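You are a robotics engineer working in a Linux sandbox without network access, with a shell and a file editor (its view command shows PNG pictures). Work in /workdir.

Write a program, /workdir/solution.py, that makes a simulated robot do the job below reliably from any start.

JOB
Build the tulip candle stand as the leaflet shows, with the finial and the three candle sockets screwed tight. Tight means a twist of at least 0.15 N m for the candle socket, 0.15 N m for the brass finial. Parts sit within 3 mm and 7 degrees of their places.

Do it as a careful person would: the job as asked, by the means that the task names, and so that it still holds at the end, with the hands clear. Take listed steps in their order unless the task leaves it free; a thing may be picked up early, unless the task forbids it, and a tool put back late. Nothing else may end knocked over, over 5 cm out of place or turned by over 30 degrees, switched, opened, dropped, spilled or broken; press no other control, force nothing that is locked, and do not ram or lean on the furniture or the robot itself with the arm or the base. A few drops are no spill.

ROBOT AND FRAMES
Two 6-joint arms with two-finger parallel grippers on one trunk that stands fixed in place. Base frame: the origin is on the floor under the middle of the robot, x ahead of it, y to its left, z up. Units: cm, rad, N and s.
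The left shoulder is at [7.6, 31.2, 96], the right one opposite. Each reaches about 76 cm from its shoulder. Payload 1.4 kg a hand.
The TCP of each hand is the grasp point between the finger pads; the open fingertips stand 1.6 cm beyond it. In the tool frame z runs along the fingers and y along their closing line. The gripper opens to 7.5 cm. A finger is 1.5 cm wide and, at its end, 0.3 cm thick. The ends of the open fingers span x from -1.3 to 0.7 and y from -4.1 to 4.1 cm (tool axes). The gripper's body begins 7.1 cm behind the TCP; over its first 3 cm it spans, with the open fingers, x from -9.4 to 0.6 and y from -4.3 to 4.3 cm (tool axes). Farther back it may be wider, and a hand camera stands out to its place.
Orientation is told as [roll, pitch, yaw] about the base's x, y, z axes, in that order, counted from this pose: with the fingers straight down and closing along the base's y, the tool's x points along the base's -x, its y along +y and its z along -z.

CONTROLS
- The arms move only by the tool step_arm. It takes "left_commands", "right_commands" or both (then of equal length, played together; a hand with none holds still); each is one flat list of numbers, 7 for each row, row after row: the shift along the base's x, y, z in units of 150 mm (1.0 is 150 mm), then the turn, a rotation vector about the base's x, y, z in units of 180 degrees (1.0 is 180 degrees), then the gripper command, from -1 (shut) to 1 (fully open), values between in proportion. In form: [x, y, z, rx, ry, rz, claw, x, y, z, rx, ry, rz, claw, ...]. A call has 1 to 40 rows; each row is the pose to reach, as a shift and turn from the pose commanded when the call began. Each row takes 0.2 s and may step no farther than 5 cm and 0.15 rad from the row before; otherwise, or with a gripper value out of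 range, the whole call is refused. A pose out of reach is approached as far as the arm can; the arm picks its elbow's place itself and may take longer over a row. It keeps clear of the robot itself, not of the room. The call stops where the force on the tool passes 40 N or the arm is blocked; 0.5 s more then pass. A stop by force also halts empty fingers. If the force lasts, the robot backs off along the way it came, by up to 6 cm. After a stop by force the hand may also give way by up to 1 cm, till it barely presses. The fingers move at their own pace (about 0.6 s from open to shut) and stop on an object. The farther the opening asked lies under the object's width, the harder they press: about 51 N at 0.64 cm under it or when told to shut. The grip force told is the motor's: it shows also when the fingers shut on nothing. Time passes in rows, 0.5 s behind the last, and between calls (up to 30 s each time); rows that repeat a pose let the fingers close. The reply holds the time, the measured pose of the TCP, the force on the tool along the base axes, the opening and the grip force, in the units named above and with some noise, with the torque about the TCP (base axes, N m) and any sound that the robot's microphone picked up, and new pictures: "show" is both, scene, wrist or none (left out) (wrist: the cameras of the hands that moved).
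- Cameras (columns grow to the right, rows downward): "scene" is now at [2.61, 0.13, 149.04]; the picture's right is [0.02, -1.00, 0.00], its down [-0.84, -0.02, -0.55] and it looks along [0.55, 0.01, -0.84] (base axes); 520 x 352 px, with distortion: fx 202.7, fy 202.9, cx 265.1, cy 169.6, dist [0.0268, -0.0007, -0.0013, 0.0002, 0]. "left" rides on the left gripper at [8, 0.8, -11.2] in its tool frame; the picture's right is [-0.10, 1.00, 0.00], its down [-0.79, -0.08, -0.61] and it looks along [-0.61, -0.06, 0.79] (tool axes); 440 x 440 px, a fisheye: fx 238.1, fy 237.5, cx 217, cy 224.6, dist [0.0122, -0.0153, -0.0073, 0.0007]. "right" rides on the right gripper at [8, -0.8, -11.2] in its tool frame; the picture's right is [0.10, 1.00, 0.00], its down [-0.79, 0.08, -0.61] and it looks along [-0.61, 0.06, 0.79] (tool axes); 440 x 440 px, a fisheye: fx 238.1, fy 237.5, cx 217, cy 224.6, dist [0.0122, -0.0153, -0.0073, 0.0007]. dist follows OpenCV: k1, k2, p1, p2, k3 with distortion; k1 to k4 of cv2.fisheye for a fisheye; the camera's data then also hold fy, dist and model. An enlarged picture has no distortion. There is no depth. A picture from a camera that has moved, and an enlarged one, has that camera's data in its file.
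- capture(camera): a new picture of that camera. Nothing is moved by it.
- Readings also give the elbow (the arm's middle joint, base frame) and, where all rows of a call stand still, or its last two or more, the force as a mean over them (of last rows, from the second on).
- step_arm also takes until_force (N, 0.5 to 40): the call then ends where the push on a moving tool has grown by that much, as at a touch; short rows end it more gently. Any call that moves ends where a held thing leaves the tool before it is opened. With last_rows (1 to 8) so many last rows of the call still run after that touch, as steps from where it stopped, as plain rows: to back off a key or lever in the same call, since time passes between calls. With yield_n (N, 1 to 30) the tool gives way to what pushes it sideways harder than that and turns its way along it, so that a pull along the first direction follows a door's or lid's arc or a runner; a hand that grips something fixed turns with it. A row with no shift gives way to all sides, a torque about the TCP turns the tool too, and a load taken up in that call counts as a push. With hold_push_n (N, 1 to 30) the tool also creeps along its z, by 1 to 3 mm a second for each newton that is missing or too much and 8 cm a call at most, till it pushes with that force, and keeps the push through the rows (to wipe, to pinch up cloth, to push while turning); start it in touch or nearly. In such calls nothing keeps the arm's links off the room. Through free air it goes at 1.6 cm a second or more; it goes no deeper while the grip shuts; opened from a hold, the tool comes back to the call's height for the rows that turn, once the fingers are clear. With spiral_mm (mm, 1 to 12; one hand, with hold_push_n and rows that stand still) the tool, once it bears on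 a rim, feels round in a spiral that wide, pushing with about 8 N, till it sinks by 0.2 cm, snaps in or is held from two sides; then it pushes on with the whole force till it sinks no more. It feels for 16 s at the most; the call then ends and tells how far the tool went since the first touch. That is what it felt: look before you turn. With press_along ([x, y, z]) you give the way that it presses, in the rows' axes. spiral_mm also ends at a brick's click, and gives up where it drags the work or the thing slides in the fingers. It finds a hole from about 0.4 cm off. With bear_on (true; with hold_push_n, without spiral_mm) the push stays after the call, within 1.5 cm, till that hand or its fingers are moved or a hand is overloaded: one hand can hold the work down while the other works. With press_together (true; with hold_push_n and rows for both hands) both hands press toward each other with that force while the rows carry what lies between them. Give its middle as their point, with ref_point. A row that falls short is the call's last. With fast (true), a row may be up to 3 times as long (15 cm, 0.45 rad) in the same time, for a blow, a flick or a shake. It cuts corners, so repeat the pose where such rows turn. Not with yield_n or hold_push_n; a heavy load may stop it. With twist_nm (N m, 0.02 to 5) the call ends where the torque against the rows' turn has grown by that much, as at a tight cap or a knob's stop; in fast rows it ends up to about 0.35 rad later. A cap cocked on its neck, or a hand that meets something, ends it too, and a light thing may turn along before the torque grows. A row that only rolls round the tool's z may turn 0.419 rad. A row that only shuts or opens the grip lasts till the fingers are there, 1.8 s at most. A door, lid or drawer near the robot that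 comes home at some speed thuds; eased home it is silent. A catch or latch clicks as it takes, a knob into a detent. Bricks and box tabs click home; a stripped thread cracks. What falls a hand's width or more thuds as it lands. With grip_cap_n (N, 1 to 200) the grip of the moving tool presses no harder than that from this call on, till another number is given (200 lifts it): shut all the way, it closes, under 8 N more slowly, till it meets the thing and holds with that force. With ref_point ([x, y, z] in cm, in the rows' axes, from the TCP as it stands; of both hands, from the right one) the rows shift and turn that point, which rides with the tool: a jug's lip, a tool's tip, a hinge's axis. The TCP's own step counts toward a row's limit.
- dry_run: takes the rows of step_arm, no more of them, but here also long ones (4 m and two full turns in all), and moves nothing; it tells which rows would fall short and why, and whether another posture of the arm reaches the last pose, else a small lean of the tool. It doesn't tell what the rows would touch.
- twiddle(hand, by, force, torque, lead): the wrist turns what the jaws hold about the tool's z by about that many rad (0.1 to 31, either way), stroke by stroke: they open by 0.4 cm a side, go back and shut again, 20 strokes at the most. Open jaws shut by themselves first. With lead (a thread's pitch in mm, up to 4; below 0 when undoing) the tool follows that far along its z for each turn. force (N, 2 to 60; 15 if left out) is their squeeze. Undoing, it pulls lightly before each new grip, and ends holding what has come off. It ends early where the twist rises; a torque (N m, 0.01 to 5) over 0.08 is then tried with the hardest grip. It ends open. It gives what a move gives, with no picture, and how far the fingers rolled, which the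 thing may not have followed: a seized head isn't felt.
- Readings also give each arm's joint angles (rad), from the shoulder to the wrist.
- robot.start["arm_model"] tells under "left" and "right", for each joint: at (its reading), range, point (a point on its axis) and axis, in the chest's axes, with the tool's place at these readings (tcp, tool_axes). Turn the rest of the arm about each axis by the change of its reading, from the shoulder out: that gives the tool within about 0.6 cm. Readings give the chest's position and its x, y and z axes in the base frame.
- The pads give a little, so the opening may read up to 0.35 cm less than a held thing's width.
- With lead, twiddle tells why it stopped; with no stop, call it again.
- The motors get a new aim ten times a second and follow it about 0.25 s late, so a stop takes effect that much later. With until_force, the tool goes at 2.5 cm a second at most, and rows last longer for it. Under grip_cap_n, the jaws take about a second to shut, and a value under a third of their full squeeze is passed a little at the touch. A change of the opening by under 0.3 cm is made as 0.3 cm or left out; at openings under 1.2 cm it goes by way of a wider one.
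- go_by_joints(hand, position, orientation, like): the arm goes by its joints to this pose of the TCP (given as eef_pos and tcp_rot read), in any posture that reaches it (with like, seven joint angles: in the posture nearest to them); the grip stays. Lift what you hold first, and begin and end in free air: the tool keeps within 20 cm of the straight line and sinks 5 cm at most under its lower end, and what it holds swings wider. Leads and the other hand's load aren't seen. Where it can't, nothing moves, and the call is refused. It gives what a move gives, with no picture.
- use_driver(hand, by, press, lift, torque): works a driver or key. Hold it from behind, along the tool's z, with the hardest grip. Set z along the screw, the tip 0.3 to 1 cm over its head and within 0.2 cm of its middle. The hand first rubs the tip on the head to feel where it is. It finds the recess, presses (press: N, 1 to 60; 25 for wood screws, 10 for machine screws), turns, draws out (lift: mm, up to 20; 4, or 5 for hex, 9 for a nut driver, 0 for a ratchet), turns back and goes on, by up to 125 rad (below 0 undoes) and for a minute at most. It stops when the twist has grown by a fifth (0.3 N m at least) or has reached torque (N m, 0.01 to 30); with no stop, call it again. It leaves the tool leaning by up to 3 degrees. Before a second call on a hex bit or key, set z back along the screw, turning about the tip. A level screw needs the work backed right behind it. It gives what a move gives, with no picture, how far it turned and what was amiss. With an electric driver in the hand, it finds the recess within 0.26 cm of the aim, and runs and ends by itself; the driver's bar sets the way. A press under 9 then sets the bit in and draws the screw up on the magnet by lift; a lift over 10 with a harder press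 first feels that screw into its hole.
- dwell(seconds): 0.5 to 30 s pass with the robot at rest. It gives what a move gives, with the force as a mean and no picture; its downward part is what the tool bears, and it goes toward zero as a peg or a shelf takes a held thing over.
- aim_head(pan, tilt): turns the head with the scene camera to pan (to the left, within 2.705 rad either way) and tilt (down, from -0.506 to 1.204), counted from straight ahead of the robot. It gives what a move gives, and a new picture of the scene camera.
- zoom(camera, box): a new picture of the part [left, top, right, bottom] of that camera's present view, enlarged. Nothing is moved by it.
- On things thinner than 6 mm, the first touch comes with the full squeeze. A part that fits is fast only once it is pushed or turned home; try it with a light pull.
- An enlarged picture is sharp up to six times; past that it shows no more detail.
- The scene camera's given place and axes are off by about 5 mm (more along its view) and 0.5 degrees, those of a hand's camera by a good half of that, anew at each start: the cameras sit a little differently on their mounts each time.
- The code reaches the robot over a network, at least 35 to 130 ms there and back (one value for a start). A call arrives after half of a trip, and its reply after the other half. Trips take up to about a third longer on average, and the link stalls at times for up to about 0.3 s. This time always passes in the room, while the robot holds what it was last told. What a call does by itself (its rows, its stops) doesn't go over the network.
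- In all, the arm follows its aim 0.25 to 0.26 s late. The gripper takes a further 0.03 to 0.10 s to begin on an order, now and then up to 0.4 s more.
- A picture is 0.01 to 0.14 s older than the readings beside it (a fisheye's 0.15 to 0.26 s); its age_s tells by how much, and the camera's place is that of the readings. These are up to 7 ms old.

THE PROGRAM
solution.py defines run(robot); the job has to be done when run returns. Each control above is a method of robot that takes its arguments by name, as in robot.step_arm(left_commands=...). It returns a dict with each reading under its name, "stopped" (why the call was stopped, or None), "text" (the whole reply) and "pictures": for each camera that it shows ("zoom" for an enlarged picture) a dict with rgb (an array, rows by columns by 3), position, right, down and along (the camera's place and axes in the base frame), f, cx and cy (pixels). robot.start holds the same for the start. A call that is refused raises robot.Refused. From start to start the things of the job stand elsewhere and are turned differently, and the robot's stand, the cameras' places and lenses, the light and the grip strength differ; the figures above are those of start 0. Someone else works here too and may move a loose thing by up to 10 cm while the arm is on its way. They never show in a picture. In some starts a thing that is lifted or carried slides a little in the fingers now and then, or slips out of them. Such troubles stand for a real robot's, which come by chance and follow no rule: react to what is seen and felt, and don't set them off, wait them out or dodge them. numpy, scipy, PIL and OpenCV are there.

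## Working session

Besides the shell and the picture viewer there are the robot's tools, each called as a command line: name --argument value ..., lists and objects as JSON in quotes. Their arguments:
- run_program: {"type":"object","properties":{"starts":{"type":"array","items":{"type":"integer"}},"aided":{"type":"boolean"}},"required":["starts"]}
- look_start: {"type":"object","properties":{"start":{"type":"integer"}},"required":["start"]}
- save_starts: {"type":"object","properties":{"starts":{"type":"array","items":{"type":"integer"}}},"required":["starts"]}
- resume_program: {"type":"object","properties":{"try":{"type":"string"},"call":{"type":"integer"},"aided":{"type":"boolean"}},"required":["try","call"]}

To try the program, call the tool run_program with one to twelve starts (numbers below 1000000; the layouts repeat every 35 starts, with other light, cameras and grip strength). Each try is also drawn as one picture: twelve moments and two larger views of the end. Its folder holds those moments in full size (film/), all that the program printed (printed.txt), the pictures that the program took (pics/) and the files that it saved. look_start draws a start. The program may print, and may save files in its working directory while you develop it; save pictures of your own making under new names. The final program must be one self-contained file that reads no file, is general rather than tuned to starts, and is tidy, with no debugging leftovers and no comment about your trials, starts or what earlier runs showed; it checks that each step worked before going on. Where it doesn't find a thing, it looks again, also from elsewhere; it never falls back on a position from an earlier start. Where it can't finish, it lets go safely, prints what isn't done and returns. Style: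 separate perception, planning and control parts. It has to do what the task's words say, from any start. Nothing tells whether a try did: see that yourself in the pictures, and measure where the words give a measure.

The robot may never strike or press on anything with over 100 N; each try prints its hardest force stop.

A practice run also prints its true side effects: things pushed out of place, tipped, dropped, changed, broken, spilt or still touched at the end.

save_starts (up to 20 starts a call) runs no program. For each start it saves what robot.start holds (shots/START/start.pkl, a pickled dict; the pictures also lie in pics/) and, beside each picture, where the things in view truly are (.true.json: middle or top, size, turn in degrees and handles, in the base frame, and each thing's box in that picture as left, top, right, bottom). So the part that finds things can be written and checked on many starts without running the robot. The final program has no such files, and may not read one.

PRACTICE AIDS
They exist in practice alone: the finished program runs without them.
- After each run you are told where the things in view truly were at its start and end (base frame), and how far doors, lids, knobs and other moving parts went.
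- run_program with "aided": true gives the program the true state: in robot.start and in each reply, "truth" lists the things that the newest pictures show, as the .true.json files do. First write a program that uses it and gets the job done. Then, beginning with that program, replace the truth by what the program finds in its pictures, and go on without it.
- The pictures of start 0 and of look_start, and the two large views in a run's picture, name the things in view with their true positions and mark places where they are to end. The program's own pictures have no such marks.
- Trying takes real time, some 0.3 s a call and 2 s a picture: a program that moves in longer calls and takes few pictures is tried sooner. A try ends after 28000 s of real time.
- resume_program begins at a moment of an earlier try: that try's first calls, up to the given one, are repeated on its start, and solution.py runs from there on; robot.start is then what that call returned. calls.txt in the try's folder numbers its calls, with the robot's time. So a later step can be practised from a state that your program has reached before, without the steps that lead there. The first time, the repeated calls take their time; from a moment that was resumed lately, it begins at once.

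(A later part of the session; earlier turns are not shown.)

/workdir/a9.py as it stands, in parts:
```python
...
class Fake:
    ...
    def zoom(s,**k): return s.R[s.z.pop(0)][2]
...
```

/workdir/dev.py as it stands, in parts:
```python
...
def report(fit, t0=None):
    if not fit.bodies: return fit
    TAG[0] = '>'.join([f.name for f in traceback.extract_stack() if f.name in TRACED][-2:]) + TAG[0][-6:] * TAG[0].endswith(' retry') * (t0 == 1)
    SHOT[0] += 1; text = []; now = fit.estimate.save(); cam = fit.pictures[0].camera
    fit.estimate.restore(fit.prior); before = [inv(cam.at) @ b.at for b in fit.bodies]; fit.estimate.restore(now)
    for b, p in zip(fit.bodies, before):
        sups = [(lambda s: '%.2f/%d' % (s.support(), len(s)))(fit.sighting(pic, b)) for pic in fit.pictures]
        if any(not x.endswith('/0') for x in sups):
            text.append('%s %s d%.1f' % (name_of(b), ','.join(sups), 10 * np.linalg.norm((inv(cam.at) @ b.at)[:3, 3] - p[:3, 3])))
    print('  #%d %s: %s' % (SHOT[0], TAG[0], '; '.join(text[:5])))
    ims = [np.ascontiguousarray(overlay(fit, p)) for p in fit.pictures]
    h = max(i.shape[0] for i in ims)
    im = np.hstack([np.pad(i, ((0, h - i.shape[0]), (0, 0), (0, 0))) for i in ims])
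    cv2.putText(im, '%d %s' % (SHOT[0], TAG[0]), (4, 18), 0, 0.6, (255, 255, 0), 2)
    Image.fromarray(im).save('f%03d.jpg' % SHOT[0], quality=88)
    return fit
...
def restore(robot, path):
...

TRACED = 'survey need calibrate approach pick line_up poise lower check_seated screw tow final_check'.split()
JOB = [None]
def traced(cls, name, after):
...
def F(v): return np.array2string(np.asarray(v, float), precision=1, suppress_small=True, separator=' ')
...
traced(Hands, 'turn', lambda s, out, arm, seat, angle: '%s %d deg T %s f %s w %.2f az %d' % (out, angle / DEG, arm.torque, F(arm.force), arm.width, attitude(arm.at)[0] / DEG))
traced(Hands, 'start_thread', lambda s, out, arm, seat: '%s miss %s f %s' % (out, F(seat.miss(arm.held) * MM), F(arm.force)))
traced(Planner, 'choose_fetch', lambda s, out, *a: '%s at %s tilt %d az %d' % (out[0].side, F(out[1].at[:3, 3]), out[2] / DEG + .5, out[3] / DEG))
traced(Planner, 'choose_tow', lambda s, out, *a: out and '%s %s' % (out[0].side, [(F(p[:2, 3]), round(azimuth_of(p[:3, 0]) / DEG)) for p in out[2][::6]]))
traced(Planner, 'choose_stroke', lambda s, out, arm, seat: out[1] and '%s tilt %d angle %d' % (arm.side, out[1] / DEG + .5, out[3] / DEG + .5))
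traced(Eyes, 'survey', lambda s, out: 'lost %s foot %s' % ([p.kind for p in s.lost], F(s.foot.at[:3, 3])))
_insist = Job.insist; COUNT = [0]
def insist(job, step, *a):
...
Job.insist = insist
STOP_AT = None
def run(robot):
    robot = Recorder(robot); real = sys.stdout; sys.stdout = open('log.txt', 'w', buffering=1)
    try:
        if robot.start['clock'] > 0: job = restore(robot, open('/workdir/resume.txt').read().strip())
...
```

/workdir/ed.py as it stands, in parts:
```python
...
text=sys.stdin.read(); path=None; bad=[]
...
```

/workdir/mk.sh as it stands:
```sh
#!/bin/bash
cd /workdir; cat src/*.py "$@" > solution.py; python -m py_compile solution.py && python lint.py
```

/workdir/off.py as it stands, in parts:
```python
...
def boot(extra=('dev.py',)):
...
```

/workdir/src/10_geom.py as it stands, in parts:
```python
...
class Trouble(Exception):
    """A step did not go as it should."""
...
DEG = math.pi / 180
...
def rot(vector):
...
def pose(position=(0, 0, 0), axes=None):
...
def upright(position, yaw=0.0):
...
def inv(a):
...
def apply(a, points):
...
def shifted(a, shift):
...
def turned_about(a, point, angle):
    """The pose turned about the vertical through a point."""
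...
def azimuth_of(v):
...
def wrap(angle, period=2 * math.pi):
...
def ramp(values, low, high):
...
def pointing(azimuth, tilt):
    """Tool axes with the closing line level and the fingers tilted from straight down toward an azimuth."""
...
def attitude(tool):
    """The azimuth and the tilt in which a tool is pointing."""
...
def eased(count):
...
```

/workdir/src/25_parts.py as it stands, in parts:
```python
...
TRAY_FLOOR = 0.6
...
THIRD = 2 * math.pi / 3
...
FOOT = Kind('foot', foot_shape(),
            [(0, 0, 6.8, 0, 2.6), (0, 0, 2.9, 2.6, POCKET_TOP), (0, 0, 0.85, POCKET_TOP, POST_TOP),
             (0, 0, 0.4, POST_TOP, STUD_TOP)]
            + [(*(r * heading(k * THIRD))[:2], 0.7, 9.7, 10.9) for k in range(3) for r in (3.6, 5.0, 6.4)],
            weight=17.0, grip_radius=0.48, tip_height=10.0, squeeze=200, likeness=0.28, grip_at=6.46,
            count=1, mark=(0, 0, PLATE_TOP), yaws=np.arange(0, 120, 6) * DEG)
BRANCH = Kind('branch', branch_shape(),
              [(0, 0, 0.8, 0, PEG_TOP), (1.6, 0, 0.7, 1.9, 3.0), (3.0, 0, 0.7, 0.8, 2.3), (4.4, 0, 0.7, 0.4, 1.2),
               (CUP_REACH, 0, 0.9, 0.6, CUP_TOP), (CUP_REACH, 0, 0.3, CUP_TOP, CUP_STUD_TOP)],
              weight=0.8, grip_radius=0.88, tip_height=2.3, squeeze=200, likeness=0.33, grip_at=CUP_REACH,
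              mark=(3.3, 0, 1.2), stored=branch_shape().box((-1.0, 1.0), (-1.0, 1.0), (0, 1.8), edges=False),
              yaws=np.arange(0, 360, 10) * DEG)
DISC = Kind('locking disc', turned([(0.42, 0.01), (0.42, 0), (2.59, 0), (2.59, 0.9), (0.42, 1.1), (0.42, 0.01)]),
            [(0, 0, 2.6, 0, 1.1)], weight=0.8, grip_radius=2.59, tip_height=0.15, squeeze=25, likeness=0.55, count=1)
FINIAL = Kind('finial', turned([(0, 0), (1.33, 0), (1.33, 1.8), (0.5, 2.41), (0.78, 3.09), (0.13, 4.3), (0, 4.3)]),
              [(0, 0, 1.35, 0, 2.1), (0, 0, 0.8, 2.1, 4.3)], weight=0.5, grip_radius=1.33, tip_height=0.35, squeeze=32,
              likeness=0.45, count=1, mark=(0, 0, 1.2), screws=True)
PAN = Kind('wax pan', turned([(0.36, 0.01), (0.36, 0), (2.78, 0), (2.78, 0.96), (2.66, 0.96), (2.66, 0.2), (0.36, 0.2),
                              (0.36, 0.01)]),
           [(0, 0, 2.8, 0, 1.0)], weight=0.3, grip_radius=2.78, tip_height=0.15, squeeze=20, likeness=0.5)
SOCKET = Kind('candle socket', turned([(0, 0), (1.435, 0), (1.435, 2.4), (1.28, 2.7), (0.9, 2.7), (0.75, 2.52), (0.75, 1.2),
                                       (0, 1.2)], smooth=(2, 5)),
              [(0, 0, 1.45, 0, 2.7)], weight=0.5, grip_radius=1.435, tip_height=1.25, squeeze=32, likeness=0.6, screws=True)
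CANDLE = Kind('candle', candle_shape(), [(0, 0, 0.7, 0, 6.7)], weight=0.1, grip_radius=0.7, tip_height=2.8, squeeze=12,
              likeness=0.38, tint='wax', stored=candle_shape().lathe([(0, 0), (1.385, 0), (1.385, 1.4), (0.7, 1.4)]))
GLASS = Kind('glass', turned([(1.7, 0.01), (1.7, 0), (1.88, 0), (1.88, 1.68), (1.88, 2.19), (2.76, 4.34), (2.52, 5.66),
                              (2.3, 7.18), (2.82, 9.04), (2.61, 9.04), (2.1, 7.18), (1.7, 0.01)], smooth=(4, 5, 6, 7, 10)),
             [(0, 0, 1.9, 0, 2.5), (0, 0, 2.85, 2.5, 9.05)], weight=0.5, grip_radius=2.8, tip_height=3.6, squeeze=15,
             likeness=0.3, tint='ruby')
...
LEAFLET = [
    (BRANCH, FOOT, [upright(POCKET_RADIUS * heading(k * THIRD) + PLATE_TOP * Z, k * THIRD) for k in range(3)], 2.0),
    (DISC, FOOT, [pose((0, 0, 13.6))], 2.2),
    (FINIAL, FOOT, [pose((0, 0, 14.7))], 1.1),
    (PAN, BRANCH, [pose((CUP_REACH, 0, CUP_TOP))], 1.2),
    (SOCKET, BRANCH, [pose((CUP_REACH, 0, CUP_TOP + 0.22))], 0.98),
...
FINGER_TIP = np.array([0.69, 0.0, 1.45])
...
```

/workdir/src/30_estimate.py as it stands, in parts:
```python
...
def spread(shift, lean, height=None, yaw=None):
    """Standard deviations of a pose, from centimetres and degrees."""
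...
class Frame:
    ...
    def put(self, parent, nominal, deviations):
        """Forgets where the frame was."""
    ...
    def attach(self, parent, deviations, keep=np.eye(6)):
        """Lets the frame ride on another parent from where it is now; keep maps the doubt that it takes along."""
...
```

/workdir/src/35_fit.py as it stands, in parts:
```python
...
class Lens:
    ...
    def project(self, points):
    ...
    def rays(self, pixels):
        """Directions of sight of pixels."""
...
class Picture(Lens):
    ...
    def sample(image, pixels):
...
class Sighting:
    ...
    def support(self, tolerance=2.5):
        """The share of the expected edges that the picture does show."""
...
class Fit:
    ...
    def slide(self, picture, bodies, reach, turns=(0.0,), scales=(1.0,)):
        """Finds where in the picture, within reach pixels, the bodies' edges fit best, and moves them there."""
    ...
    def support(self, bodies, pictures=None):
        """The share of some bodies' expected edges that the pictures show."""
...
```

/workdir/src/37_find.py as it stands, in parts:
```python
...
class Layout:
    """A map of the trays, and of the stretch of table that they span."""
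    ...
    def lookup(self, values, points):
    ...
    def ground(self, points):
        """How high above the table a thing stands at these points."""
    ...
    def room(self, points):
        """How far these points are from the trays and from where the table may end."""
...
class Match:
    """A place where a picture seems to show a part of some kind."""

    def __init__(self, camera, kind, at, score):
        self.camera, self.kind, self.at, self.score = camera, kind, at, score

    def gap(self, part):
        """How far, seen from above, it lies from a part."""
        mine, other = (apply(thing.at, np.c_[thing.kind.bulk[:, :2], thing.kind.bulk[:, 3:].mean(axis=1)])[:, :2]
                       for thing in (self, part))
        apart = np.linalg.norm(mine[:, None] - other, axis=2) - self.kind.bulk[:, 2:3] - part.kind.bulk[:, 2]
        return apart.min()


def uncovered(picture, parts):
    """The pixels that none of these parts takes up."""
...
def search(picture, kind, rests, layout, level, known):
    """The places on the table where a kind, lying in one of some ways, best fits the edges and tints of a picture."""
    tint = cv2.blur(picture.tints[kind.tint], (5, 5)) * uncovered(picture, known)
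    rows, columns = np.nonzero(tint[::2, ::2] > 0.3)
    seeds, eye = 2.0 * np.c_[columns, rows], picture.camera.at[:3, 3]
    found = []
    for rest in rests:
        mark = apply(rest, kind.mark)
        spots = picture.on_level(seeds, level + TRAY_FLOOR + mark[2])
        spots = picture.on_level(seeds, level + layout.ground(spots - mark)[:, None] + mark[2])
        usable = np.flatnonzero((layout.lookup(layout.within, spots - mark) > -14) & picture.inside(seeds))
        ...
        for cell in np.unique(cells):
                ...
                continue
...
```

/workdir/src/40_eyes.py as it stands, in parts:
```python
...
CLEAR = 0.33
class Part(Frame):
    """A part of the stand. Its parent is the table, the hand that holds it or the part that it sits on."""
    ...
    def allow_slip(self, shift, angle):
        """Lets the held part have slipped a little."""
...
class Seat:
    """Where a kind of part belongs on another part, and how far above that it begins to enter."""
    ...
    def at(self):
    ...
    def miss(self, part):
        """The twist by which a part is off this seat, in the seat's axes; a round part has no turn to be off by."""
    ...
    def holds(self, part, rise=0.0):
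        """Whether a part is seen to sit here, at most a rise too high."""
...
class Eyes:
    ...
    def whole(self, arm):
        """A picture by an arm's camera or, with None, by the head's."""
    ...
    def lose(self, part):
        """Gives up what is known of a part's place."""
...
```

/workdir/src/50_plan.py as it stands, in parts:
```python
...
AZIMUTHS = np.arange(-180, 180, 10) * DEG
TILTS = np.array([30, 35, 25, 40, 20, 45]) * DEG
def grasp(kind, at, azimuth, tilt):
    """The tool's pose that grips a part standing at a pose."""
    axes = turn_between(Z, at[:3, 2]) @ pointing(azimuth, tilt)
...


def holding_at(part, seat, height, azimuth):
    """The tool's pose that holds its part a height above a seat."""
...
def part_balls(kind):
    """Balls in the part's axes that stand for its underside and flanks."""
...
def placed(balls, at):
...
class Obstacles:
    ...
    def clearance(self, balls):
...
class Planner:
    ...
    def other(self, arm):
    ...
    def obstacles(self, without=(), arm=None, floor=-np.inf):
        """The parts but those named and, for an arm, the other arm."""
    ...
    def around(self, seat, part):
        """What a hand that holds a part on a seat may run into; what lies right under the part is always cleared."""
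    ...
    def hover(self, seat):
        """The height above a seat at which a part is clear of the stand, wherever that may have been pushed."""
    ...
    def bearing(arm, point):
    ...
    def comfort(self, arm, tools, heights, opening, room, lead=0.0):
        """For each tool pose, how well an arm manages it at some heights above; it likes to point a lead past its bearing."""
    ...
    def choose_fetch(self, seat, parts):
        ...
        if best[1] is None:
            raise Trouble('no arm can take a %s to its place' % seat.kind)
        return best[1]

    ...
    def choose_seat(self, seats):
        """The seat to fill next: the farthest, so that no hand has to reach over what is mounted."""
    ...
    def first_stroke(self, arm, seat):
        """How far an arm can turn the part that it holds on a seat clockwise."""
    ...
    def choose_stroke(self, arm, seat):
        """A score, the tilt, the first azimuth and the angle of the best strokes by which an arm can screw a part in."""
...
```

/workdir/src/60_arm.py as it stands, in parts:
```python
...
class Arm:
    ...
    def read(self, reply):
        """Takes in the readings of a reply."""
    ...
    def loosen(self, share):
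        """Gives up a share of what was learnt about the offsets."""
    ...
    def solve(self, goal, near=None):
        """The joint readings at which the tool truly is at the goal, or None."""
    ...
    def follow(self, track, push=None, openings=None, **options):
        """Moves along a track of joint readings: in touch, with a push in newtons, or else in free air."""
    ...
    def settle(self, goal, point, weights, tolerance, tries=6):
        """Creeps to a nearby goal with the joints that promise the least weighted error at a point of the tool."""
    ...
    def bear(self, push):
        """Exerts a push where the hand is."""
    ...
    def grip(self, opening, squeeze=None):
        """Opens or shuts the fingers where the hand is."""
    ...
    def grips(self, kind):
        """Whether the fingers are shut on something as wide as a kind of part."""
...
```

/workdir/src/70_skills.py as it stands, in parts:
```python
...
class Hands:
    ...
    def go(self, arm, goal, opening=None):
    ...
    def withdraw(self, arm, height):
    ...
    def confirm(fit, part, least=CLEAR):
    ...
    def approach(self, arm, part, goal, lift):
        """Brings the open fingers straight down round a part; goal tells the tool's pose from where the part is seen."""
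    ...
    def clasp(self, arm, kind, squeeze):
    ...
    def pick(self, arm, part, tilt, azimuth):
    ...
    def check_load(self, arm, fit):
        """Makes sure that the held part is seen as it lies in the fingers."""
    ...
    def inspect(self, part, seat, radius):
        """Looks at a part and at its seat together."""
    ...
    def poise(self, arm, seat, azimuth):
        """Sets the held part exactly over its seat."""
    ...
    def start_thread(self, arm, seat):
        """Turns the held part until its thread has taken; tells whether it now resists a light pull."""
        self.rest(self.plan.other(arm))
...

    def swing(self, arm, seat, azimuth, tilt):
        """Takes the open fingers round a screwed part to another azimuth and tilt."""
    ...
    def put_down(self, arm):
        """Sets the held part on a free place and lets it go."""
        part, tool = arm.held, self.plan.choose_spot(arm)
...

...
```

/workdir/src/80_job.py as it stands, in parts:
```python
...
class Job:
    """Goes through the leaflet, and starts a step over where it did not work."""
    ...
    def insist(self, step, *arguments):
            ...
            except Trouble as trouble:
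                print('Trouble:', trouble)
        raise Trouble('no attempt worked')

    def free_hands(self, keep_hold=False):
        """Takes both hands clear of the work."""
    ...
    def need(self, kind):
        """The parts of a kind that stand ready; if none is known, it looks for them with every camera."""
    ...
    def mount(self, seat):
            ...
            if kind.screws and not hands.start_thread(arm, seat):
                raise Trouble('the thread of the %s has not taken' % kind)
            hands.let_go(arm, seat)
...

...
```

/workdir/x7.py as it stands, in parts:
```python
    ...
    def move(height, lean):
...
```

```bash
cd /workdir; grep -il "crack" runs/01[5-7]*/printed.txt; ./ed.py <<'EOF'
@@@ 35_fit
<<<<
        tints = {'ruby': ruby, 'brass': ramp(warmth, 0.15, 0.4) * (1 - ruby),
====
        tints = {'ruby': ruby, 'brass': ramp(warmth + 1.3 * np.maximum(light + 0.03, 0), 0.15, 0.4) * (1 - ruby),
>>>>
@@@ 25_parts
<<<<
SEARCH_ORDER = FOOT, GLASS, BRANCH, PAN, DISC, SOCKET, FINIAL, CANDLE
====
SEARCH_ORDER = FOOT, GLASS, BRANCH, DISC, PAN, SOCKET, FINIAL, CANDLE
>>>>
<<<<
squeeze=25, likeness=0.55, count=1)
====
squeeze=25, likeness=0.68, count=1)
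>>>>
@@@ 60_arm
<<<<
abs(self.width + 0.08 - 2 * kind.grip_radius) < 0.35
====
abs(self.width + 0.08 - 2 * kind.grip_radius) < 0.28
>>>>
<<<<
            self.way = np.where(step != 0, np.sign(step), self.way)
====
            if self.chain.room(self.joints + step) < 0.02:
                return False
            self.way = np.where(step != 0, np.sign(step), self.way)
>>>>
@@@ 70_skills
<<<<
TIGHT = 0.22
====
STROKE_TWIST, TIGHT_TWIST, FIRM_SQUEEZE, PROOF_TURN = 0.22, 0.28, 48, 15 * DEG
>>>>
<<<<
    def lower(self, arm, seat, azimuth):
====
    def feed(self, arm, seat, azimuth):
        """Feeds a branch's peg into its pocket in short steps and looks after each, as it may catch and swing unfelt.

        The peg is kept toward the wrist's side of the pocket, where it does not dig in.
        """
        part = arm.held
        side = (apply(arm.at, -17 * Z) - part.at[:3, 3]) * (1, 1, 0)
        side /= max(np.linalg.norm(side), 6)
        height = lambda: seat.miss(part)[2]
        ease = lambda to, lean: arm.move(shifted(holding_at(part, seat, to, azimuth), lean * side), 0.25, arm.bearing_force)
        for _ in range(14):
            goal = max(min(height() - 0.7, seat.entry - 0.55), -0.05)
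            ease(goal, 0.08 if goal > 0 else 0.04)
            if height() > goal + 0.35:
                ease(height() + 0.1, 0.2)
                ease(goal, 0.16)
            self.review(arm, seat)
            if seat.holds(part) and height() < 0.2:
                return
            if height() > seat.entry - 0.3:
                arm.move(shifted(arm.at, (seat.entry + 0.7 - height()) * Z), 0.3)
                self.poise(arm, seat, azimuth)
            elif np.linalg.norm(seat.miss(part)[3:]) > 1.5 * DEG:
                ease(height() + 0.05, 0.04)
        raise Trouble('the %s does not go into its pocket' % part.kind)

    def review(self, arm, seat):
        """Looks how the held part stands to its seat after it may have touched that."""
        arm.held.allow_slip(0.05, 4 * DEG)
        self.eyes.foot.loosen(spread(0.03, 0, 0, 0.3))
        self.check_load(arm, self.inspect(arm.held, seat, 4.5))

    def lower(self, arm, seat, azimuth):
>>>>
<<<<
            part.allow_slip(0.05, 4 * DEG)
            self.eyes.foot.loosen(spread(0.03, 0, 0, 0.3))
            self.check_load(arm, self.inspect(part, seat, 4.5))
            if seat.miss(part)[2] < end +
====
            self.review(arm, seat)
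            if seat.miss(part)[2] < end +
>>>>
<<<<
    def turn(self, arm, seat, angle):
....
    def start_thread(
====
    def turn(self, arm, seat, angle):
        """Turns the gripped part clockwise by an angle; tells whether it met a twist on the way."""
        axis, start, parts = seat.at[:3, 3], arm.at, math.ceil(angle / (95 * DEG))
        for index in range(parts):
            shares = (index + eased(math.ceil(angle / parts / 0.1) + 1)) / parts
            track = arm.track([turned_about(start, axis, -share * angle) for share in shares])
            try:
                arm.follow(track, -1.5 * Z, twist_nm=STROKE_TWIST)
            except Stop as stop:
                if arm.grips(seat.kind) and 'force' in str(stop):
                    raise
                return True
            if arm.torque[2] > 0.8 * STROKE_TWIST:
                return True
        return False

    def is_tight(self, arm, seat):
        """Turns the gripped part on in small steps; it is tight if the twist at rest rises high, or stays up as the pads slide."""
        start, twists = arm.at, []
        for share in np.arange(1, 7) / 6:
            arm.follow(arm.track([turned_about(start, seat.at[:3, 3], -share * PROOF_TURN)]), -1.5 * Z)
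            twists.append(arm.torque[2])
            if twists[-1] > TIGHT_TWIST:
                return True
        return min(twists[-2:]) > STROKE_TWIST

>>>>
<<<<
    def screw(self, arm, seat):
....
    def put_down(
====
    def screw(self, arm, seat):
        """Screws a part in, stroke by stroke, and tries its tightness whenever a stroke has met a twist or it looks home."""
        part, kind = seat.part, seat.kind
        _, tilt, first, angle = self.plan.choose_stroke(arm, seat)
        if tilt is None:
            raise Trouble('there is no room to turn the %s' % kind)
        home = tight = False
        for count in range(round(24 * math.pi / angle)):
            self.swing(arm, seat, first, tilt)
            if count % 3 == 0 or home:
                part.loosen(spread(0.02, 0.3, 0.15, 0))
                self.eyes.foot.loosen(spread(0.08, 0, 0, 0.7))
                self.confirm(self.inspect(part, seat, 5), part, 0.25)
            home = home or seat.miss(part)[2] < 0.03
            arm.settle(grasp(kind, pose((*seat.at[:2, 3], part.at[2, 3])), first, tilt), 0 * Z,
                       np.array([1, 1, 0.5, 3, 3, 0.3]), 0.2, 3)
            self.clasp(arm, kind, FIRM_SQUEEZE if home else kind.squeeze)
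            tight = home and self.is_tight(arm, seat)
            home = tight or self.turn(arm, seat, angle - home * PROOF_TURN)
            arm.bear(0 * Z)
            arm.grip(kind.opening)
            if tight:
                return self.swing(arm, seat, first - angle / 2, max(tilt, 20 * DEG))
        raise Trouble('the %s does not get tight' % kind)

>>>>
@@@ 80_job
<<<<
            hands.lower(arm, seat, azimuth)
====
            (hands.feed if kind is BRANCH else hands.lower)(arm, seat, azimuth)
>>>>
EOF
python - <<'EOF'
import re
s=open('/workdir/dev.py').read()
s=s.replace("line_up poise lower check_seated","line_up poise feed lower check_seated")
s=s.replace("traced(Hands, 'start_thread'","traced(Hands, 'is_tight', lambda s, out, arm, seat: '%s T %s w %.2f miss %.1f' % (out, TW[-6:], arm.width, 10 * seat.miss(seat.part)[2]))\nTW = []\ntraced(Arm, 'follow', lambda s, out, *a, **k: TW.append(round(float(s.torque[2]), 2)))\ntraced(Hands, 'start_thread'")
s=s.replace("_insist = Job.insist;","traced(Arm, 'move', lambda s, out, *a, **k: any(f.name == 'feed' for f in traceback.extract_stack()[-5:-2]) and s.held and min((F(t.miss(s.held)[:3] * 10) for t in JOB[0].seats[BRANCH] if np.linalg.norm(t.miss(s.held)[:2]) < 1), default=''))\n_insist = Job.insist;")
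open('/workdir/dev.py','w').write(s)
EOF
(python a9.py 017_start1 017_start11 017_start3 017_start6 014_start2 014_start8 > /tmp/a.txt 2>&1 &  python a9.py 017_start13 015_start7 014_start7 014_start1 014_start4 015_start2 > /tmp/b.txt 2>&1; wait); grep -hv "survey lost" /tmp/a.txt /tmp/b.txt; ./mk.sh dev.py
```

```text
017_start1 19s lost [] dis 0.00/1.04; pan 0.57/0.66; pan 0.61/0.74; pan 0.64/0.70; soc 0.78/0.00; soc 0.80/0.00
017_start11 20s lost [] dis 0.00/0.99; pan 0.55/0.71; pan 0.67/0.81; pan 0.69/0.79; soc 0.81/0.00; soc 0.88/0.00
017_start3 20s lost [] dis 0.00/0.99; pan 0.69/0.67; pan 0.72/0.69; pan 0.75/0.72; soc 0.90/0.00; soc 0.90/0.00
017_start6 19s lost [wax pan] WRONG locking disc->candle 6.6; WRONG wax pan->locking disc 0.5; dis 0.41/0.82; pan 0.00/0.83; pan 0.67/0.76; pan 0.71/0.71; soc 0.84/0.00; soc 0.87/0.00
014_start2 17s lost [] dis 0.00/0.91; pan 0.59/0.80; pan 0.60/0.81; pan 0.67/0.81; soc 0.80/0.00; soc 0.82/0.00
014_start8 15s lost [glass] WRONG glass->glass 8.6; dis 0.00/0.91; pan 0.74/0.55; pan 0.74/0.56; pan 0.77/0.61; soc 0.83/0.00; soc 0.92/0.00
017_start13 22s lost [] dis 0.00/0.92; pan 0.66/0.91; pan 0.73/0.78; pan 0.80/0.79; soc 0.81/0.00; soc 0.83/0.00
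015_start7 20s lost [] dis 0.00/0.76; pan 0.59/0.65; pan 0.65/0.68; pan 0.77/0.77; soc 0.79/0.00; soc 0.87/0.00
014_start7 17s lost [glass, wax pan, candle socket] WRONG candle socket->candle socket 9.2; WRONG glass->glass 9.1; WRONG wax pan->wax pan 9.1; dis 0.00/0.73; pan 0.00/0.00; pan 0.60/0.69; pan 0.77/0.75; soc 0.00/0.00; soc 0.89/0.00
014_start1 14s lost [glass, wax pan, candle socket] WRONG candle socket->candle socket 9.3; WRONG glass->glass 9.3; WRONG wax pan->wax pan 9.2; dis 0.00/1.01; pan 0.00/0.00; pan 0.52/0.64; pan 0.61/0.72; soc 0.00/0.59; soc 0.78/0.00
014_start4 15s lost [] dis 0.00/0.96; pan 0.64/0.61; pan 0.72/0.59; pan 0.76/0.58; soc 0.84/0.00; soc 0.85/0.00
015_start2 17s lost [] dis 0.00/0.91; pan 0.60/0.85; pan 0.64/0.78; pan 0.70/0.84; soc 0.82/0.00; soc 0.88/0.00
unused globals ['COUNT', 'REC', 'os', 'things', 'time']
unused members ['colour', 'last', 'np', 'persistent_id', 'truth']
unknown attrs ['apply', 'as_euler', 'as_matrix', 'as_rotvec', 'default_rng', 'equations', 'from_euler', 'from_matrix', 'from_rotvec', 'fromarray', 'laplace']
long lines 19
```

```bash
cd /workdir; cat > /tmp/f.py <<'EOF'
import sys; sys.path.insert(0,'/workdir')
from off import *; boot(('dev.py',))
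class Dummy:
    n=0; clock=0
job=restore(Dummy(),'/workdir/runs/017_start4/ck_candle1.pkl'); plan=job.plan; L,R=job.arms
print(L.chain.limits.T, job.eyes.foot.at[:3,3], job.eyes.layout.trays)
for kind in (CANDLE,):
  for seat in job.seats[kind]:
    for arm in job.arms:
        b=plan.bearing(arm,seat.at[:3,3]); print(kind,arm.side,F(seat.at[:3,3]),'reach %.0f'%np.linalg.norm((seat.at[:3,3]-arm.chain.base)[:2]))
        for t in (55,65,75,90,105):
            print('   %3d '%t+''.join('#' if plan.ease(arm,[grasp(kind,seat.at,b+a*DEG,t*DEG),shifted(grasp(kind,seat.at,b+a*DEG,t*DEG),5*Z)],kind.opening,plan.around(seat,None))>0 else '.' for a in range(-120,121,10)))
print('pick on table, az -130..130')
for r in (25,32,39,46,53):
    for t in (-25,-15,0,15,30):
        print(r,'%4d '%t+''.join('#' if min(L.chain.room(L.solve(pose((6+r,30,76+h),pointing(a*DEG,t*DEG)))) for h in (0,4))>0.08 else '.' for a in range(-130,131,10)))
EOF
python /tmp/f.py
```

```text
[[-2.58 -1.54  0.45 -1.54  0.03 -2.06]
 [ 3.02  2.06  3.05  1.54  3.11  2.06]] [40.28 -4.31 73.87] [array([50.  , 34.75]), array([ 48.92, -26.51])]
candle left [40.1  4.1 89.4] reach 43
    55 .....###############.....
    65 .....###############.....
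    75 .....###############.....
    90 .......############......
   105 .........................
candle right [40.1  4.1 89.4] reach 48
    55 .....###############.....
    65 .....########...###......
    75 .....#######....##.......
    90 ......######.............
   105 .........................
candle left [33.1 -8.6 89.5] reach 47
    55 .....###############.....
    65 ........############.....
    75 ........############.....
    90 ........###########......
   105 .........................
candle right [33.1 -8.6 89.5] reach 35
    55 .....###############.....
    65 .....###############.....
    75 ......#############......
    90 .................#.......
   105 .........................
candle left [47.7 -8.2 89.5] reach 57
    55 .......###########.......
    65 ......###....##..........
    75 ......###....##..........
    90 ......###................
   105 .........................
candle right [47.7 -8.2 89.5] reach 47
    55 .....###############.....
    65 ......##....########.....
    75 ......##....########.....
    90 ............#######......
   105 .........................
pick on table, az -130..130
25  -25 ###########################
25  -15 .##########################
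25    0 .#########################.
25   15 ..#######################..
25   30 ....####################...
32  -25 .##########################
32  -15 .#########################.
32    0 ..########################.
32   15 ..#######################..
32   30 ...#####################...
39  -25 .########.........########.
39  -15 .#########################.
39    0 ..########################.
39   15 ..#######################..
39   30 ...#####################...
46  -25 .#####...............#####.
46  -15 .#######...........#######.
46    0 ..########################.
46   15 ..#######################..
46   30 ...#####################...
53  -25 .###...................###.
53  -15 ..##...................###.
53    0 ..##...................##..
53   15 ......###############......
53   30 .....#################.....
```

```bash
cd /workdir; ./ed.py <<'EOF'
@@@ 10_geom
<<<<
from scipy.spatial import ConvexHull
====
from scipy.optimize import linear_sum_assignment
from scipy.spatial import ConvexHull
>>>>
<<<<
def pointing(azimuth, tilt):
====
def is_lying(a):
    return a[2, 2] < 0.7


def pointing(azimuth, tilt):
>>>>
@@@ 25_parts
<<<<
class Kind:
====
def toppled(slope, height, spin=0.0):
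    """The pose of a part on its side: its axis rises by a slope from a height, and it has spun about that axis."""
    return pose(height * Z, rot(Y * (90 - slope) * DEG) @ rot(Z * spin * DEG))


class Kind:
>>>>
<<<<
    together with its holder. A search for it begins where its tint shows, taken as the point mark, and must score likeness.
====
    together with its holder. A search for it begins where its tint shows, taken as the point mark, and must score likeness;
    it stands in one of some yaws, or lies in one of the falls.
>>>>
<<<<
stored=None, yaws=(0.0,), screws=False):
====
stored=None, yaws=(0.0,), falls=(), screws=False):
>>>>
<<<<
        self.grip_radius, self.tip_height,
====
        self.falls = [upright((0, 0, 0), yaw) @ fall for fall in falls for yaw in np.arange(0, 360, 10) * DEG]
        self.grip_radius, self.tip_height,
>>>>
<<<<
              yaws=np.arange(0, 360, 10) * DEG)
====
              yaws=np.arange(0, 360, 10) * DEG, falls=[toppled(3.3, 0.45, 92.5), toppled(3.3, 0.45, -92.5)])
>>>>
<<<<
count=1, mark=(0, 0, 1.2), screws=True)
====
count=1, mark=(0, 0, 1.2), falls=[toppled(0, 1.33)], screws=True)
>>>>
<<<<
squeeze=32, likeness=0.6, screws=True)
====
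squeeze=32, likeness=0.6,
              falls=[toppled(0, 1.435)], screws=True)
>>>>
<<<<
(1.385, 1.4), (0.7, 1.4)]))
====
(1.385, 1.4), (0.7, 1.4)]),
              falls=[toppled(0, 0.7)])
>>>>
<<<<
             likeness=0.3, tint='ruby')
SEARCH_ORDER = FOOT, GLASS, BRANCH, DISC, PAN, SOCKET, FINIAL, CANDLE
====
             likeness=0.3, tint='ruby', falls=[toppled(0.7, 2.7), toppled(11.5, 1.84)])
LOOK_ALIKES = (FOOT,), (GLASS,), (BRANCH,), (PAN, DISC), (SOCKET, FINIAL), (CANDLE,)
>>>>
<<<<
squeeze=25, likeness=0.68, count=1)
====
squeeze=25, likeness=0.6, count=1)
>>>>
<<<<
tip_height=0.15, squeeze=20, likeness=0.5)
====
tip_height=0.15, squeeze=20, likeness=0.45)
>>>>
@@@ 35_fit
<<<<
    def salience(self, strength):
====
    def changes(self, earlier):
        """The pixels near which something has come or gone since an earlier picture from the same place."""
        grid = np.stack(np.meshgrid(*map(np.arange, self.size)), axis=2).reshape(-1, 2)
        pixels = earlier.project(self.camera.at[:3, 3] + self.rays(grid)).reshape(*self.size[::-1], 2)
        now, then = (np.log(cv2.GaussianBlur(rgb.astype(np.float32), (0, 0), 1.5) + 20)
                     for rgb in (self.rgb, self.sample(earlier.rgb, pixels)))
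        change = np.abs(now - then - cv2.blur(now - then, (41, 41))).max(axis=2)
        return cv2.dilate((change > 0.1).astype(np.uint8), np.ones((13, 13), np.uint8))

    def salience(self, strength):
>>>>
@@@ 37_find
<<<<
    """A place where a picture seems to show a part of some kind."""

    def __init__(self, camera, kind, at, score):
        self.camera, self.kind, self.at, self.score = camera, kind, at, score
====
    """A place where a picture seems to show a part of some kind in one of its ways to rest."""

    def __init__(self, camera, kind, rest, place, score):
        self.camera, self.kind, self.rest, self.at, self.score = camera, kind, rest, shifted(rest, place), score
>>>>
<<<<
def search(picture, kind, rests, layout, level, known):
    """The places on the table where a kind, lying in one of some ways, best fits the edges and tints of a picture."""
    tint = cv2.blur(picture.tints[kind.tint], (5, 5)) * uncovered(picture, known)
====
def search(picture, mask, kind, rests, shape, layout, level):
    """The places on the table where a kind, resting in one of some ways, fits the edges and tints in a mask of a picture."""
    tint = cv2.blur(picture.tints[kind.tint], (5, 5)) * mask
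>>>>
<<<<
    found = []
    for rest in rests:
====
    found = []
    for rest in rests if len(seeds) else ():
>>>>
<<<<
shifted(rest, centre - mark), kind.stored), [], 50)
====
shifted(rest, centre - mark), shape), [], 50)
>>>>
<<<<
            found += [Match(picture.camera, kind, shifted(rest, spots[members[i]] - mark), scores[i])
                      for i in np.argsort(-scores)[:12:3]]
====
            found += [Match(picture.camera, kind, rest, spots[members[i]] - mark, scores[i])
                      for i in np.argsort(-scores)[:12:3] if scores[i] > kind.likeness]
>>>>
@@@ 40_eyes
<<<<
        self.kind, self.seat = kind, None

====
        self.kind, self.seat, self.rest = kind, None, np.eye(4)

    @property
    def yaw(self):
        """The azimuth that tells how the part is turned; a round part that stands has none."""
        return azimuth_of(self.at[:3, 2]) if is_lying(self.at) else azimuth_of(self.at[:3, 0]) * (not self.kind.round)

>>>>
<<<<
        self.parts, self.holders = [], []
        self.lost = [Part(kind, self.table) for kind in SEARCH_ORDER for _ in range(kind.count)]
====
        self.parts, self.holders, self.doubts, self.first_views = [], [], [], {}
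        self.lost = [Part(kind, self.table) for kinds in LOOK_ALIKES for kind in kinds for _ in range(kind.count)]
>>>>
<<<<
    def lay(self, part, at, source, way):
....
    def survey(self):
====
    def doubt(self, part):
        """Notes that a part could not be taken where and as it seemed to be."""
        self.doubts.append((part.kind, part.at))

    def trust(self, match):
        """A match's score, lessened for each time that it has misled."""
        count = sum(kind is match.kind and is_lying(at) == is_lying(match.at) and np.linalg.norm((at - match.at)[:2, 3]) < 2
                    for kind, at in self.doubts)
        return match.score * 0.6 ** count * (count < 3)

    def adopt(self, part, match):
        """Takes a lost part to rest on the table or a tray, where the line of sight to a match comes down."""
        at, camera, lying = match.at, match.camera, is_lying(match.at)
        if part is self.foot:
            at = at @ upright((0, 0, 0), THIRD * round(wrap(part.yaw - azimuth_of(at[:3, 0])) / THIRD))
        sight = at[:3, 3] - camera.at[:3, 3]
        edge = abs(self.layout.lookup(self.layout.on_tray, at[:3, 3])) < 2.5
        keep = np.diag([1.0, 1, 0, 0, 0, 1])
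        keep[:2, 2] = -sight[:2] / sight[2]
        part.put(camera, inv(camera.at) @ at, np.zeros(6))
        part.attach(self.table, spread(0.5, 2 if lying else 0.2, 0.3 if edge else 0.1 if lying else 0.03,
                                       0.1 if part.kind.round and not lying else 6), keep)
        part.nominal[2, 3] = self.layout.ground(at[:3, 3]) + match.rest[2, 3]
        part.rest, part.shape = match.rest, part.kind.shape if lying else part.kind.stored
        self.lost.remove(part)
        self.parts.append(part)

    def find(self, views, kinds):
        """Gives the lost parts of some look-alike kinds those free places that, all in all, match them best.

        Each view is a picture, and a mask of where in it a part may have fallen.
        """
        lost, matches, places = [part for part in self.lost if part.kind in kinds], [], []
        for kind in dict.fromkeys(part.kind for part in lost):
            for picture, fresh in views:
                free = uncovered(picture, self.parts)
                matches += search(picture, free, kind, kind.rests, kind.stored, self.layout, self.level)
                matches += search(picture, free * fresh, kind, kind.falls, kind.shape, self.layout, self.level)
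        for match in sorted(matches, key=self.trust, reverse=True):
            if self.trust(match) and all(match.gap(other) > -0.3 for other in self.loose):
                place = next((place for place in places if match.gap(place[0]) < -0.3), None)
                (places if place is None else place).append([match] if place is None else match)
        options = [[next((match for match in place if match.kind is part.kind), None) for place in places] for part in lost]
        scores = np.array([[self.trust(match) if match else 0 for match in row] for row in options])
        for i, j in zip(*linear_sum_assignment(scores.reshape(len(lost), len(places)), maximize=True)):
            if options[i][j]:
                self.adopt(lost[i], options[i][j])

    def search_all(self, arm, views, groups=LOOK_ALIKES):
        """Searches views by one camera for lost parts, and keeps those whose edges bear them out, if need be from close."""
        known = list(self.parts)
        for kinds in groups:
            self.find(views, kinds)
        found = [part for part in self.parts if part not in known]
        overall = self.fit([picture for picture, _ in views], found)
        for part in found:
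            close = arm or is_lying(part.at)
            fit = self.fit([self.zoom(arm, part.middle, 1.6 * part.kind.size)], [part]) if close else overall
            if fit.support([part]) < CLEAR + 0.07 * bool(close):
                self.doubt(part)
                self.lose(part)

    def search_with(self, arm, kind):
        """Searches what an arm's camera sees for a kind."""
        picture = self.whole(arm)
        tint = picture.tints[kind.tint]
        stands_out = cv2.blur(tint, (5, 5)) > cv2.blur(tint, (41, 41)) + 0.15
        self.search_all(arm, [(picture, stands_out)], [kinds for kinds in LOOK_ALIKES if kind in kinds])

>>>>
<<<<
        self.search_all(pictures)
====
        views = [(picture, picture.changes(self.first_views.setdefault(i, picture))) for i, picture in enumerate(pictures)]
        self.search_all(None, views)

    def missing(self):
        """The glasses of the stand that the head's camera does not see on it."""
        self.foot.loosen(spread(0.5, 0, 0, 1))
        fit = self.fit([self.zoom(None, self.foot.at[:3, 3] + 16 * Z, 15)], self.stand)
        return [part for part in self.stand if part.kind is GLASS and fit.support([part]) < 0.2]
>>>>
<<<<
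        self.layout = Layout(outlines) if len(outlines) == 2 else None
====
        self.layout, self.first_views = Layout(outlines) if len(outlines) == 2 else None, {}
>>>>
@@@ 50_plan
<<<<
    """The tool's pose that grips a part standing at a pose."""
====
    """The tool's pose that grips a part at a pose; azimuth and tilt are counted as if the part were set upright."""
>>>>
<<<<
    tip = apply(at, (kind.grip_at, 0, kind.tip_height)) - (0.56 * math.cos(tilt) - 0.4 * math.sin(tilt)) * ahead
    return pose(tip - axes @ FINGER_TIP, axes)
====
    tip = apply(at, (kind.grip_at, 0, kind.tip_height + 1.1 * max(0.0, -math.sin(tilt))))
    return pose(tip - (0.56 * math.cos(tilt) - 0.4 * math.sin(tilt)) * ahead - axes @ FINGER_TIP, axes)


def holds(at, to_mount):
    """The tilts, the best first, and for each the azimuths, with which a part may be gripped to mount or else to move it."""
    if not is_lying(at):
        return [(tilt, AZIMUTHS) for tilt in TILTS]
    along = azimuth_of(at[:3, 2])
    if to_mount:
        return [(tilt * DEG, [along]) for tilt in (72, 80, 65, 90)]
    return [((lean + 90 * side) * DEG, [along + math.pi * (side < 0)]) for lean in (10, 0, 20, 30, -15) for side in (1, -1)]
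>>>>
<<<<
    def choose_hold(self, arm, part, seat):
....
    def choose_azimuth(
====
    def choose_hold(self, arm, part, at, seat):
        """A score, and the tilt and the azimuth with which an arm best takes a part from a pose, to a seat if there is one."""
        kind, room, best = part.kind, self.obstacles([part], floor=TRAY_FLOOR - 0.7), (-np.inf, None, None)
        for rank, (tilt, azimuths) in enumerate(holds(at, bool(seat))):
            if best[0] > 1.95 - 0.1 * rank:
                break
            tools = [grasp(kind, at, azimuth, tilt) for azimuth in azimuths]
            scores = self.comfort(arm, tools, (0, kind.lift), kind.opening, room) - 0.1 * rank
            if seat and np.isfinite(scores).any():
                tools = [grasp(kind, seat.at, a, tilt) for a in AZIMUTHS] if kind.round else seat.at @ inv(at) @ tools
                there = self.comfort(arm, tools, (0, max(self.hover(seat), kind.lift)), kind.opening, self.around(seat, part))
                scores += there.max() if kind.round else there
            if scores.max() > best[0]:
                best = scores.max(), tilt, azimuths[np.argmax(scores)]
        return best

    def choose_fetch(self, parts, seat=None):
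        """The arm, the part, the tilt and the azimuth with which to take up one of some parts, or None; near ones go first."""
        pairs = sorted(((arm, part) for arm in self.arms for part in parts),
                       key=lambda pair: np.linalg.norm((pair[1].middle - pair[0].chain.base)[:2]))
        best = -np.inf, None
        for arm, part in pairs:
            score, tilt, azimuth = self.choose_hold(arm, part, part.at, seat)
            if score > best[0]:
                best = score, (arm, part, tilt, azimuth)
            if best[0] > 0.9:
                break
        return best[1]

>>>>
<<<<
    def choose_spot(self, arm):
....
    def site_cost(
====
    def choose_spot(self, arm, seat=None):
        """A tool pose that puts the held part on a free place of a tray, from where it can be taken to a seat if one is given.

        The part is to rest as it did before; where that is out of reach, it is let go just above the tray as it hangs.
        """
        part, layout, floor = arm.held, self.eyes.layout, self.eyes.level + TRAY_FLOOR
        room, balls = self.obstacles([part], floor=TRAY_FLOOR - 0.7), placed(part_balls(part.kind), part.local)
        others = self.obstacles([part])
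        resting = part.rest @ inv(part.local)
        resting = rot(-Z * attitude(resting)[0]) @ resting[:3, :3]
        spots = np.array([(*(tray + (x, y)), floor) for tray in layout.trays for x in range(-12, 13, 2) for y in range(-10, 11, 2)])
        options = []
        for spot in spots[layout.lookup(layout.on_tray, spots) > part.kind.size + 1.5]:
            for turn in np.array([0, 45, -45, 80, -80]) * DEG:
                for rank, axes in enumerate([resting, pointing(0, 15 * DEG)][:1 if seat else 2]):
                    axes = rot(Z * (self.bearing(arm, spot) + turn)) @ axes
                    hull = balls[:, :3] @ axes.T
                    tool = pose(spot - np.r_[hull.mean(axis=0)[:2], hull[:, 2].min()], axes)
                    gap = min([others.clearance(placed(balls, tool))]
                              + [np.linalg.norm(spot[:2] - holder[:2]) - 2 - part.kind.size for holder in self.eyes.holders])
                    cost = 0.02 * np.linalg.norm((spot - arm.chain.base)[:2]) + 0.2 * abs(turn) + 4 * rank
                    options.append((cost - min(gap, 3), tool))
        for _, tool in sorted(options, key=lambda option: option[0]):
            if self.ease(arm, [tool, shifted(tool, part.kind.lift * Z)], part.kind.opening, room) > 0.05 and (
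                    not seat or any(self.choose_hold(hand, part, tool @ part.local, seat)[0] > 0.3 for hand in self.arms)):
                return tool
        raise Trouble('there is no good place for the %s' % part.kind)

>>>>
@@@ 70_skills
<<<<
        part.loosen(spread(0.15, 0, 0, 0.1 if kind.round else 1))
====
        part.loosen(spread(0.3, 1, 0.05, 3) if is_lying(part.at) else spread(0.15, 0, 0, 0.1 if kind.round else 1))
>>>>
<<<<
        kind = part.kind
        yaw = lambda: 0.0 if kind.round else azimuth_of(part.at[:3, 0])
        azimuth -= yaw()
        self.rest(self.plan.other(arm))
        self.approach(arm, part, lambda: grasp(kind, part.at, azimuth + yaw(), tilt), kind.lift)
        self.clasp(arm, kind, kind.squeeze)
====
        kind, turn = part.kind, azimuth - part.yaw
        self.rest(self.plan.other(arm))
        try:
            self.approach(arm, part, lambda: grasp(kind, part.at, part.yaw + turn, tilt), kind.lift)
            self.clasp(arm, kind, kind.squeeze)
        except Trouble:
            self.eyes.doubt(part)
            raise
>>>>
<<<<
        """Turns the held part until its thread has taken; tells whether it now resists a light pull."""
        self.rest(self.plan.other(arm))
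        self.watchers = [arm]
        self.turn(arm, seat, self.plan.first_stroke(arm, seat))
        before = arm.at
        arm.bear(2.5 * Z)
        return arm.at[2, 3] - before[2, 3] < 0.4
====
        """Gives the held part its first turn, where there is room for that, and tries by a light pull that its thread took."""
        self.rest(self.plan.other(arm))
        self.watchers = [arm]
        angle = self.plan.first_stroke(arm, seat)
        if angle > 85 * DEG:
            self.turn(arm, seat, angle)
            before = arm.at
            arm.bear(2.5 * Z)
            if arm.at[2, 3] - before[2, 3] > 0.4:
                raise Trouble('the thread of the %s has not taken' % seat.kind)
>>>>
<<<<
    def put_down(self, arm):
        """Sets the held part on a free place and lets it go."""
        part, tool = arm.held, self.plan.choose_spot(arm)
====
    def put_down(self, arm, seat=None):
        """Sets the held part on a free place, which is handy for a seat if one is given, and lets it go."""
        part, tool = arm.held, self.plan.choose_spot(arm, seat)
>>>>
<<<<
        turn = round(wrap(azimuth_of(poses[0][:3, 0]) - azimuth_of(foot.at[:3, 0])) / THIRD) * THIRD
====
        turn = round(wrap(azimuth_of(poses[0][:3, 0]) - foot.yaw) / THIRD) * THIRD
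>>>>
<<<<
grasp(FOOT, foot.at, azimuth_of(foot.at[:3, 0]) + math.pi, tilt), 3.5)
====
grasp(FOOT, foot.at, foot.yaw + math.pi, tilt), 3.5)
>>>>
@@@ 80_job
<<<<
            part = arm.held
            if part and arm.width < 0.25:
====
            part = arm.held
            if part and not arm.grips(part.kind):
                arm.grip(0)
            if part and arm.width < 0.25:
>>>>
<<<<
                eyes.search_all([eyes.whole(arm)])
====
                eyes.search_with(arm, kind)
>>>>
<<<<
    def mount(self, seat):
====
    def fetch(self, seat):
        """Takes up a part for a seat and tells with which arm; one that lies awkwardly is first laid down in a better way."""
        parts = [seat.part] if seat.part else self.need(seat.kind)
        choice = self.plan.choose_fetch(parts, seat)
        if choice is None and (move := self.plan.choose_fetch(parts)):
            self.hands.pick(*move)
            self.hands.put_down(move[0], seat)
            self.recover()
            choice = self.plan.choose_fetch(self.need(seat.kind), seat)
        if choice is None:
            raise Trouble('no arm can take a %s to its place' % seat.kind)
        self.hands.pick(*choice)
        return choice[0]

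    def mount(self, seat):
>>>>
<<<<
        arm = next((arm for arm in self.arms if arm.held), None)
====
>>>>
<<<<
            if arm is None:
                parts = [seat.part] if seat.part else self.need(kind)
                arm, part, tilt, azimuth = plan.choose_fetch(seat, parts)
                hands.pick(arm, part, tilt, azimuth)
====
            arm = next((arm for arm in self.arms if arm.held), None) or self.fetch(seat)
>>>>
<<<<
            if kind.screws and not hands.start_thread(arm, seat):
                raise Trouble('the thread of the %s has not taken' % kind)
====
            if kind.screws:
                hands.start_thread(arm, seat)
>>>>
<<<<
    def recover(self, keep_hold):
====
    def recover(self, keep_hold=False):
>>>>
<<<<
    def build(self):
....
    def finish(self):
====
    def prepare(self):
        self.insist(self.look_round)
        for arm, tray in zip(self.arms, self.eyes.layout.trays):
            self.insist(self.calibrate, arm, tray)
        self.insist(self.place_foot)

    def assemble(self):
        """Fills all empty seats in the leaflet's order."""
        for kind, carrier, places, entry in LEAFLET:
            if kind not in self.seats:
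                self.seats[kind] = [Seat(kind, part, place, entry)
                                    for part in self.eyes.stand if part.kind is carrier for place in places]
            while seats := [seat for seat in self.seats[kind] if not seat.done]:
                self.insist(self.mount, self.plan.choose_seat(seats))

    def build(self):
        """Builds the stand, looks it over with the hands clear, and mends what is amiss."""
        self.prepare()
        for _ in range(2):
            self.assemble()
            self.insist(self.free_hands)
            missing = self.eyes.missing()
            if not missing:
                return
            for part in missing:
                self.eyes.lose(part)
            self.recover()

>>>>
<<<<
        for _ in range(3):
            try:
                self.free_hands()
                break
            except Trouble as trouble:
                print('Trouble:', trouble)
====
        for attempt in range(4):
            try:
                for arm in self.arms:
                    if arm.held and attempt > 1:
                        self.hands.release(arm)
                self.free_hands()
                break
            except Trouble as trouble:
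                print('Trouble:', trouble)
>>>>
@@@ 70_skills
<<<<
        arm.bear(0 * Z)
        part.attach(self.eyes.table, spread(0.3, 2))
        arm.held = None
        arm.grip(part.kind.opening)
        self.withdraw(arm, part.kind.lift)
====
        self.release(arm)
        self.withdraw(arm, part.kind.lift)

    def release(self, arm):
        part = arm.held
        arm.bear(0 * Z)
        part.attach(self.eyes.table, spread(0.3, 2))
        arm.held = None
        arm.grip(part.kind.opening)
>>>>
EOF
python - <<'EOF'
s=open('/workdir/dev.py').read()
s=s.replace("""traced(Planner, 'choose_fetch', lambda s, out, *a: '%s at""","""traced(Planner, 'choose_fetch', lambda s, out, *a: out and '%s at""")
s=s.replace("STOP_AT = None\n","STOP_AT = None\n_prepare = Job.prepare\nJob.prepare = lambda job: None if job.seats else _prepare(job)\n")
s=s.replace("screw tow final_check","screw tow missing search_with")
s=s.replace("'; '.join(text[:5])","'; '.join(text[:18 if 'missing' in TAG[0] or 'survey' in TAG[0] else 5])")
s=s.replace("traced(Eyes, 'survey'","traced(Eyes, 'adopt', lambda s, out, part, m: is_lying(m.at) and '%s %s yaw %d score %.2f' % (part.kind, F(m.at[:3, 3]), part.yaw / DEG, m.score))\ntraced(Eyes, 'survey'")
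open('/workdir/dev.py','w').write(s)
EOF
./mk.sh dev.py; (python a9.py 017_start1 017_start11 017_start6 > /tmp/a.txt 2>&1 &  python a9.py 017_start13 015_start7 015_start2 > /tmp/b.txt 2>&1; wait); grep -hv "survey lost" /tmp/a.txt /tmp/b.txt; grep -n "start" runs/020_start5/calls.txt | head -3; grep -rn "getcwd" *.py | head
```

```text
unused globals ['COUNT', 'REC', 'os', 'things', 'time']
unused members ['colour', 'last', 'np', 'persistent_id', 'truth']
unknown attrs ['apply', 'as_euler', 'as_matrix', 'as_rotvec', 'default_rng', 'equations', 'from_euler', 'from_matrix', 'from_rotvec', 'fromarray', 'laplace']
long lines 21
017_start1 14s lost [] dis 0.54/1.04; pan 0.57/0.66; pan 0.61/0.74; pan 0.64/0.70; soc 0.78/0.63; soc 0.80/0.66
017_start11 13s lost [] dis 0.53/0.99; pan 0.55/0.71; pan 0.67/0.81; pan 0.69/0.79; soc 0.81/0.69; soc 0.88/0.69
017_start6 19s lost [] dis 0.00/0.82; pan 0.67/0.76; pan 0.67/0.83; pan 0.71/0.71; soc 0.84/0.69; soc 0.87/0.69
017_start13 15s lost [] dis 0.46/0.92; pan 0.66/0.91; pan 0.73/0.78; pan 0.80/0.79; soc 0.81/0.64; soc 0.83/0.71
015_start7 16s lost [] dis 0.54/0.76; pan 0.59/0.65; pan 0.65/0.68; pan 0.77/0.77; soc 0.79/0.69; soc 0.87/0.73
015_start2 16s lost [] dis 0.49/0.91; pan 0.60/0.85; pan 0.64/0.78; pan 0.70/0.84; soc 0.82/0.66; soc 0.88/0.69
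```

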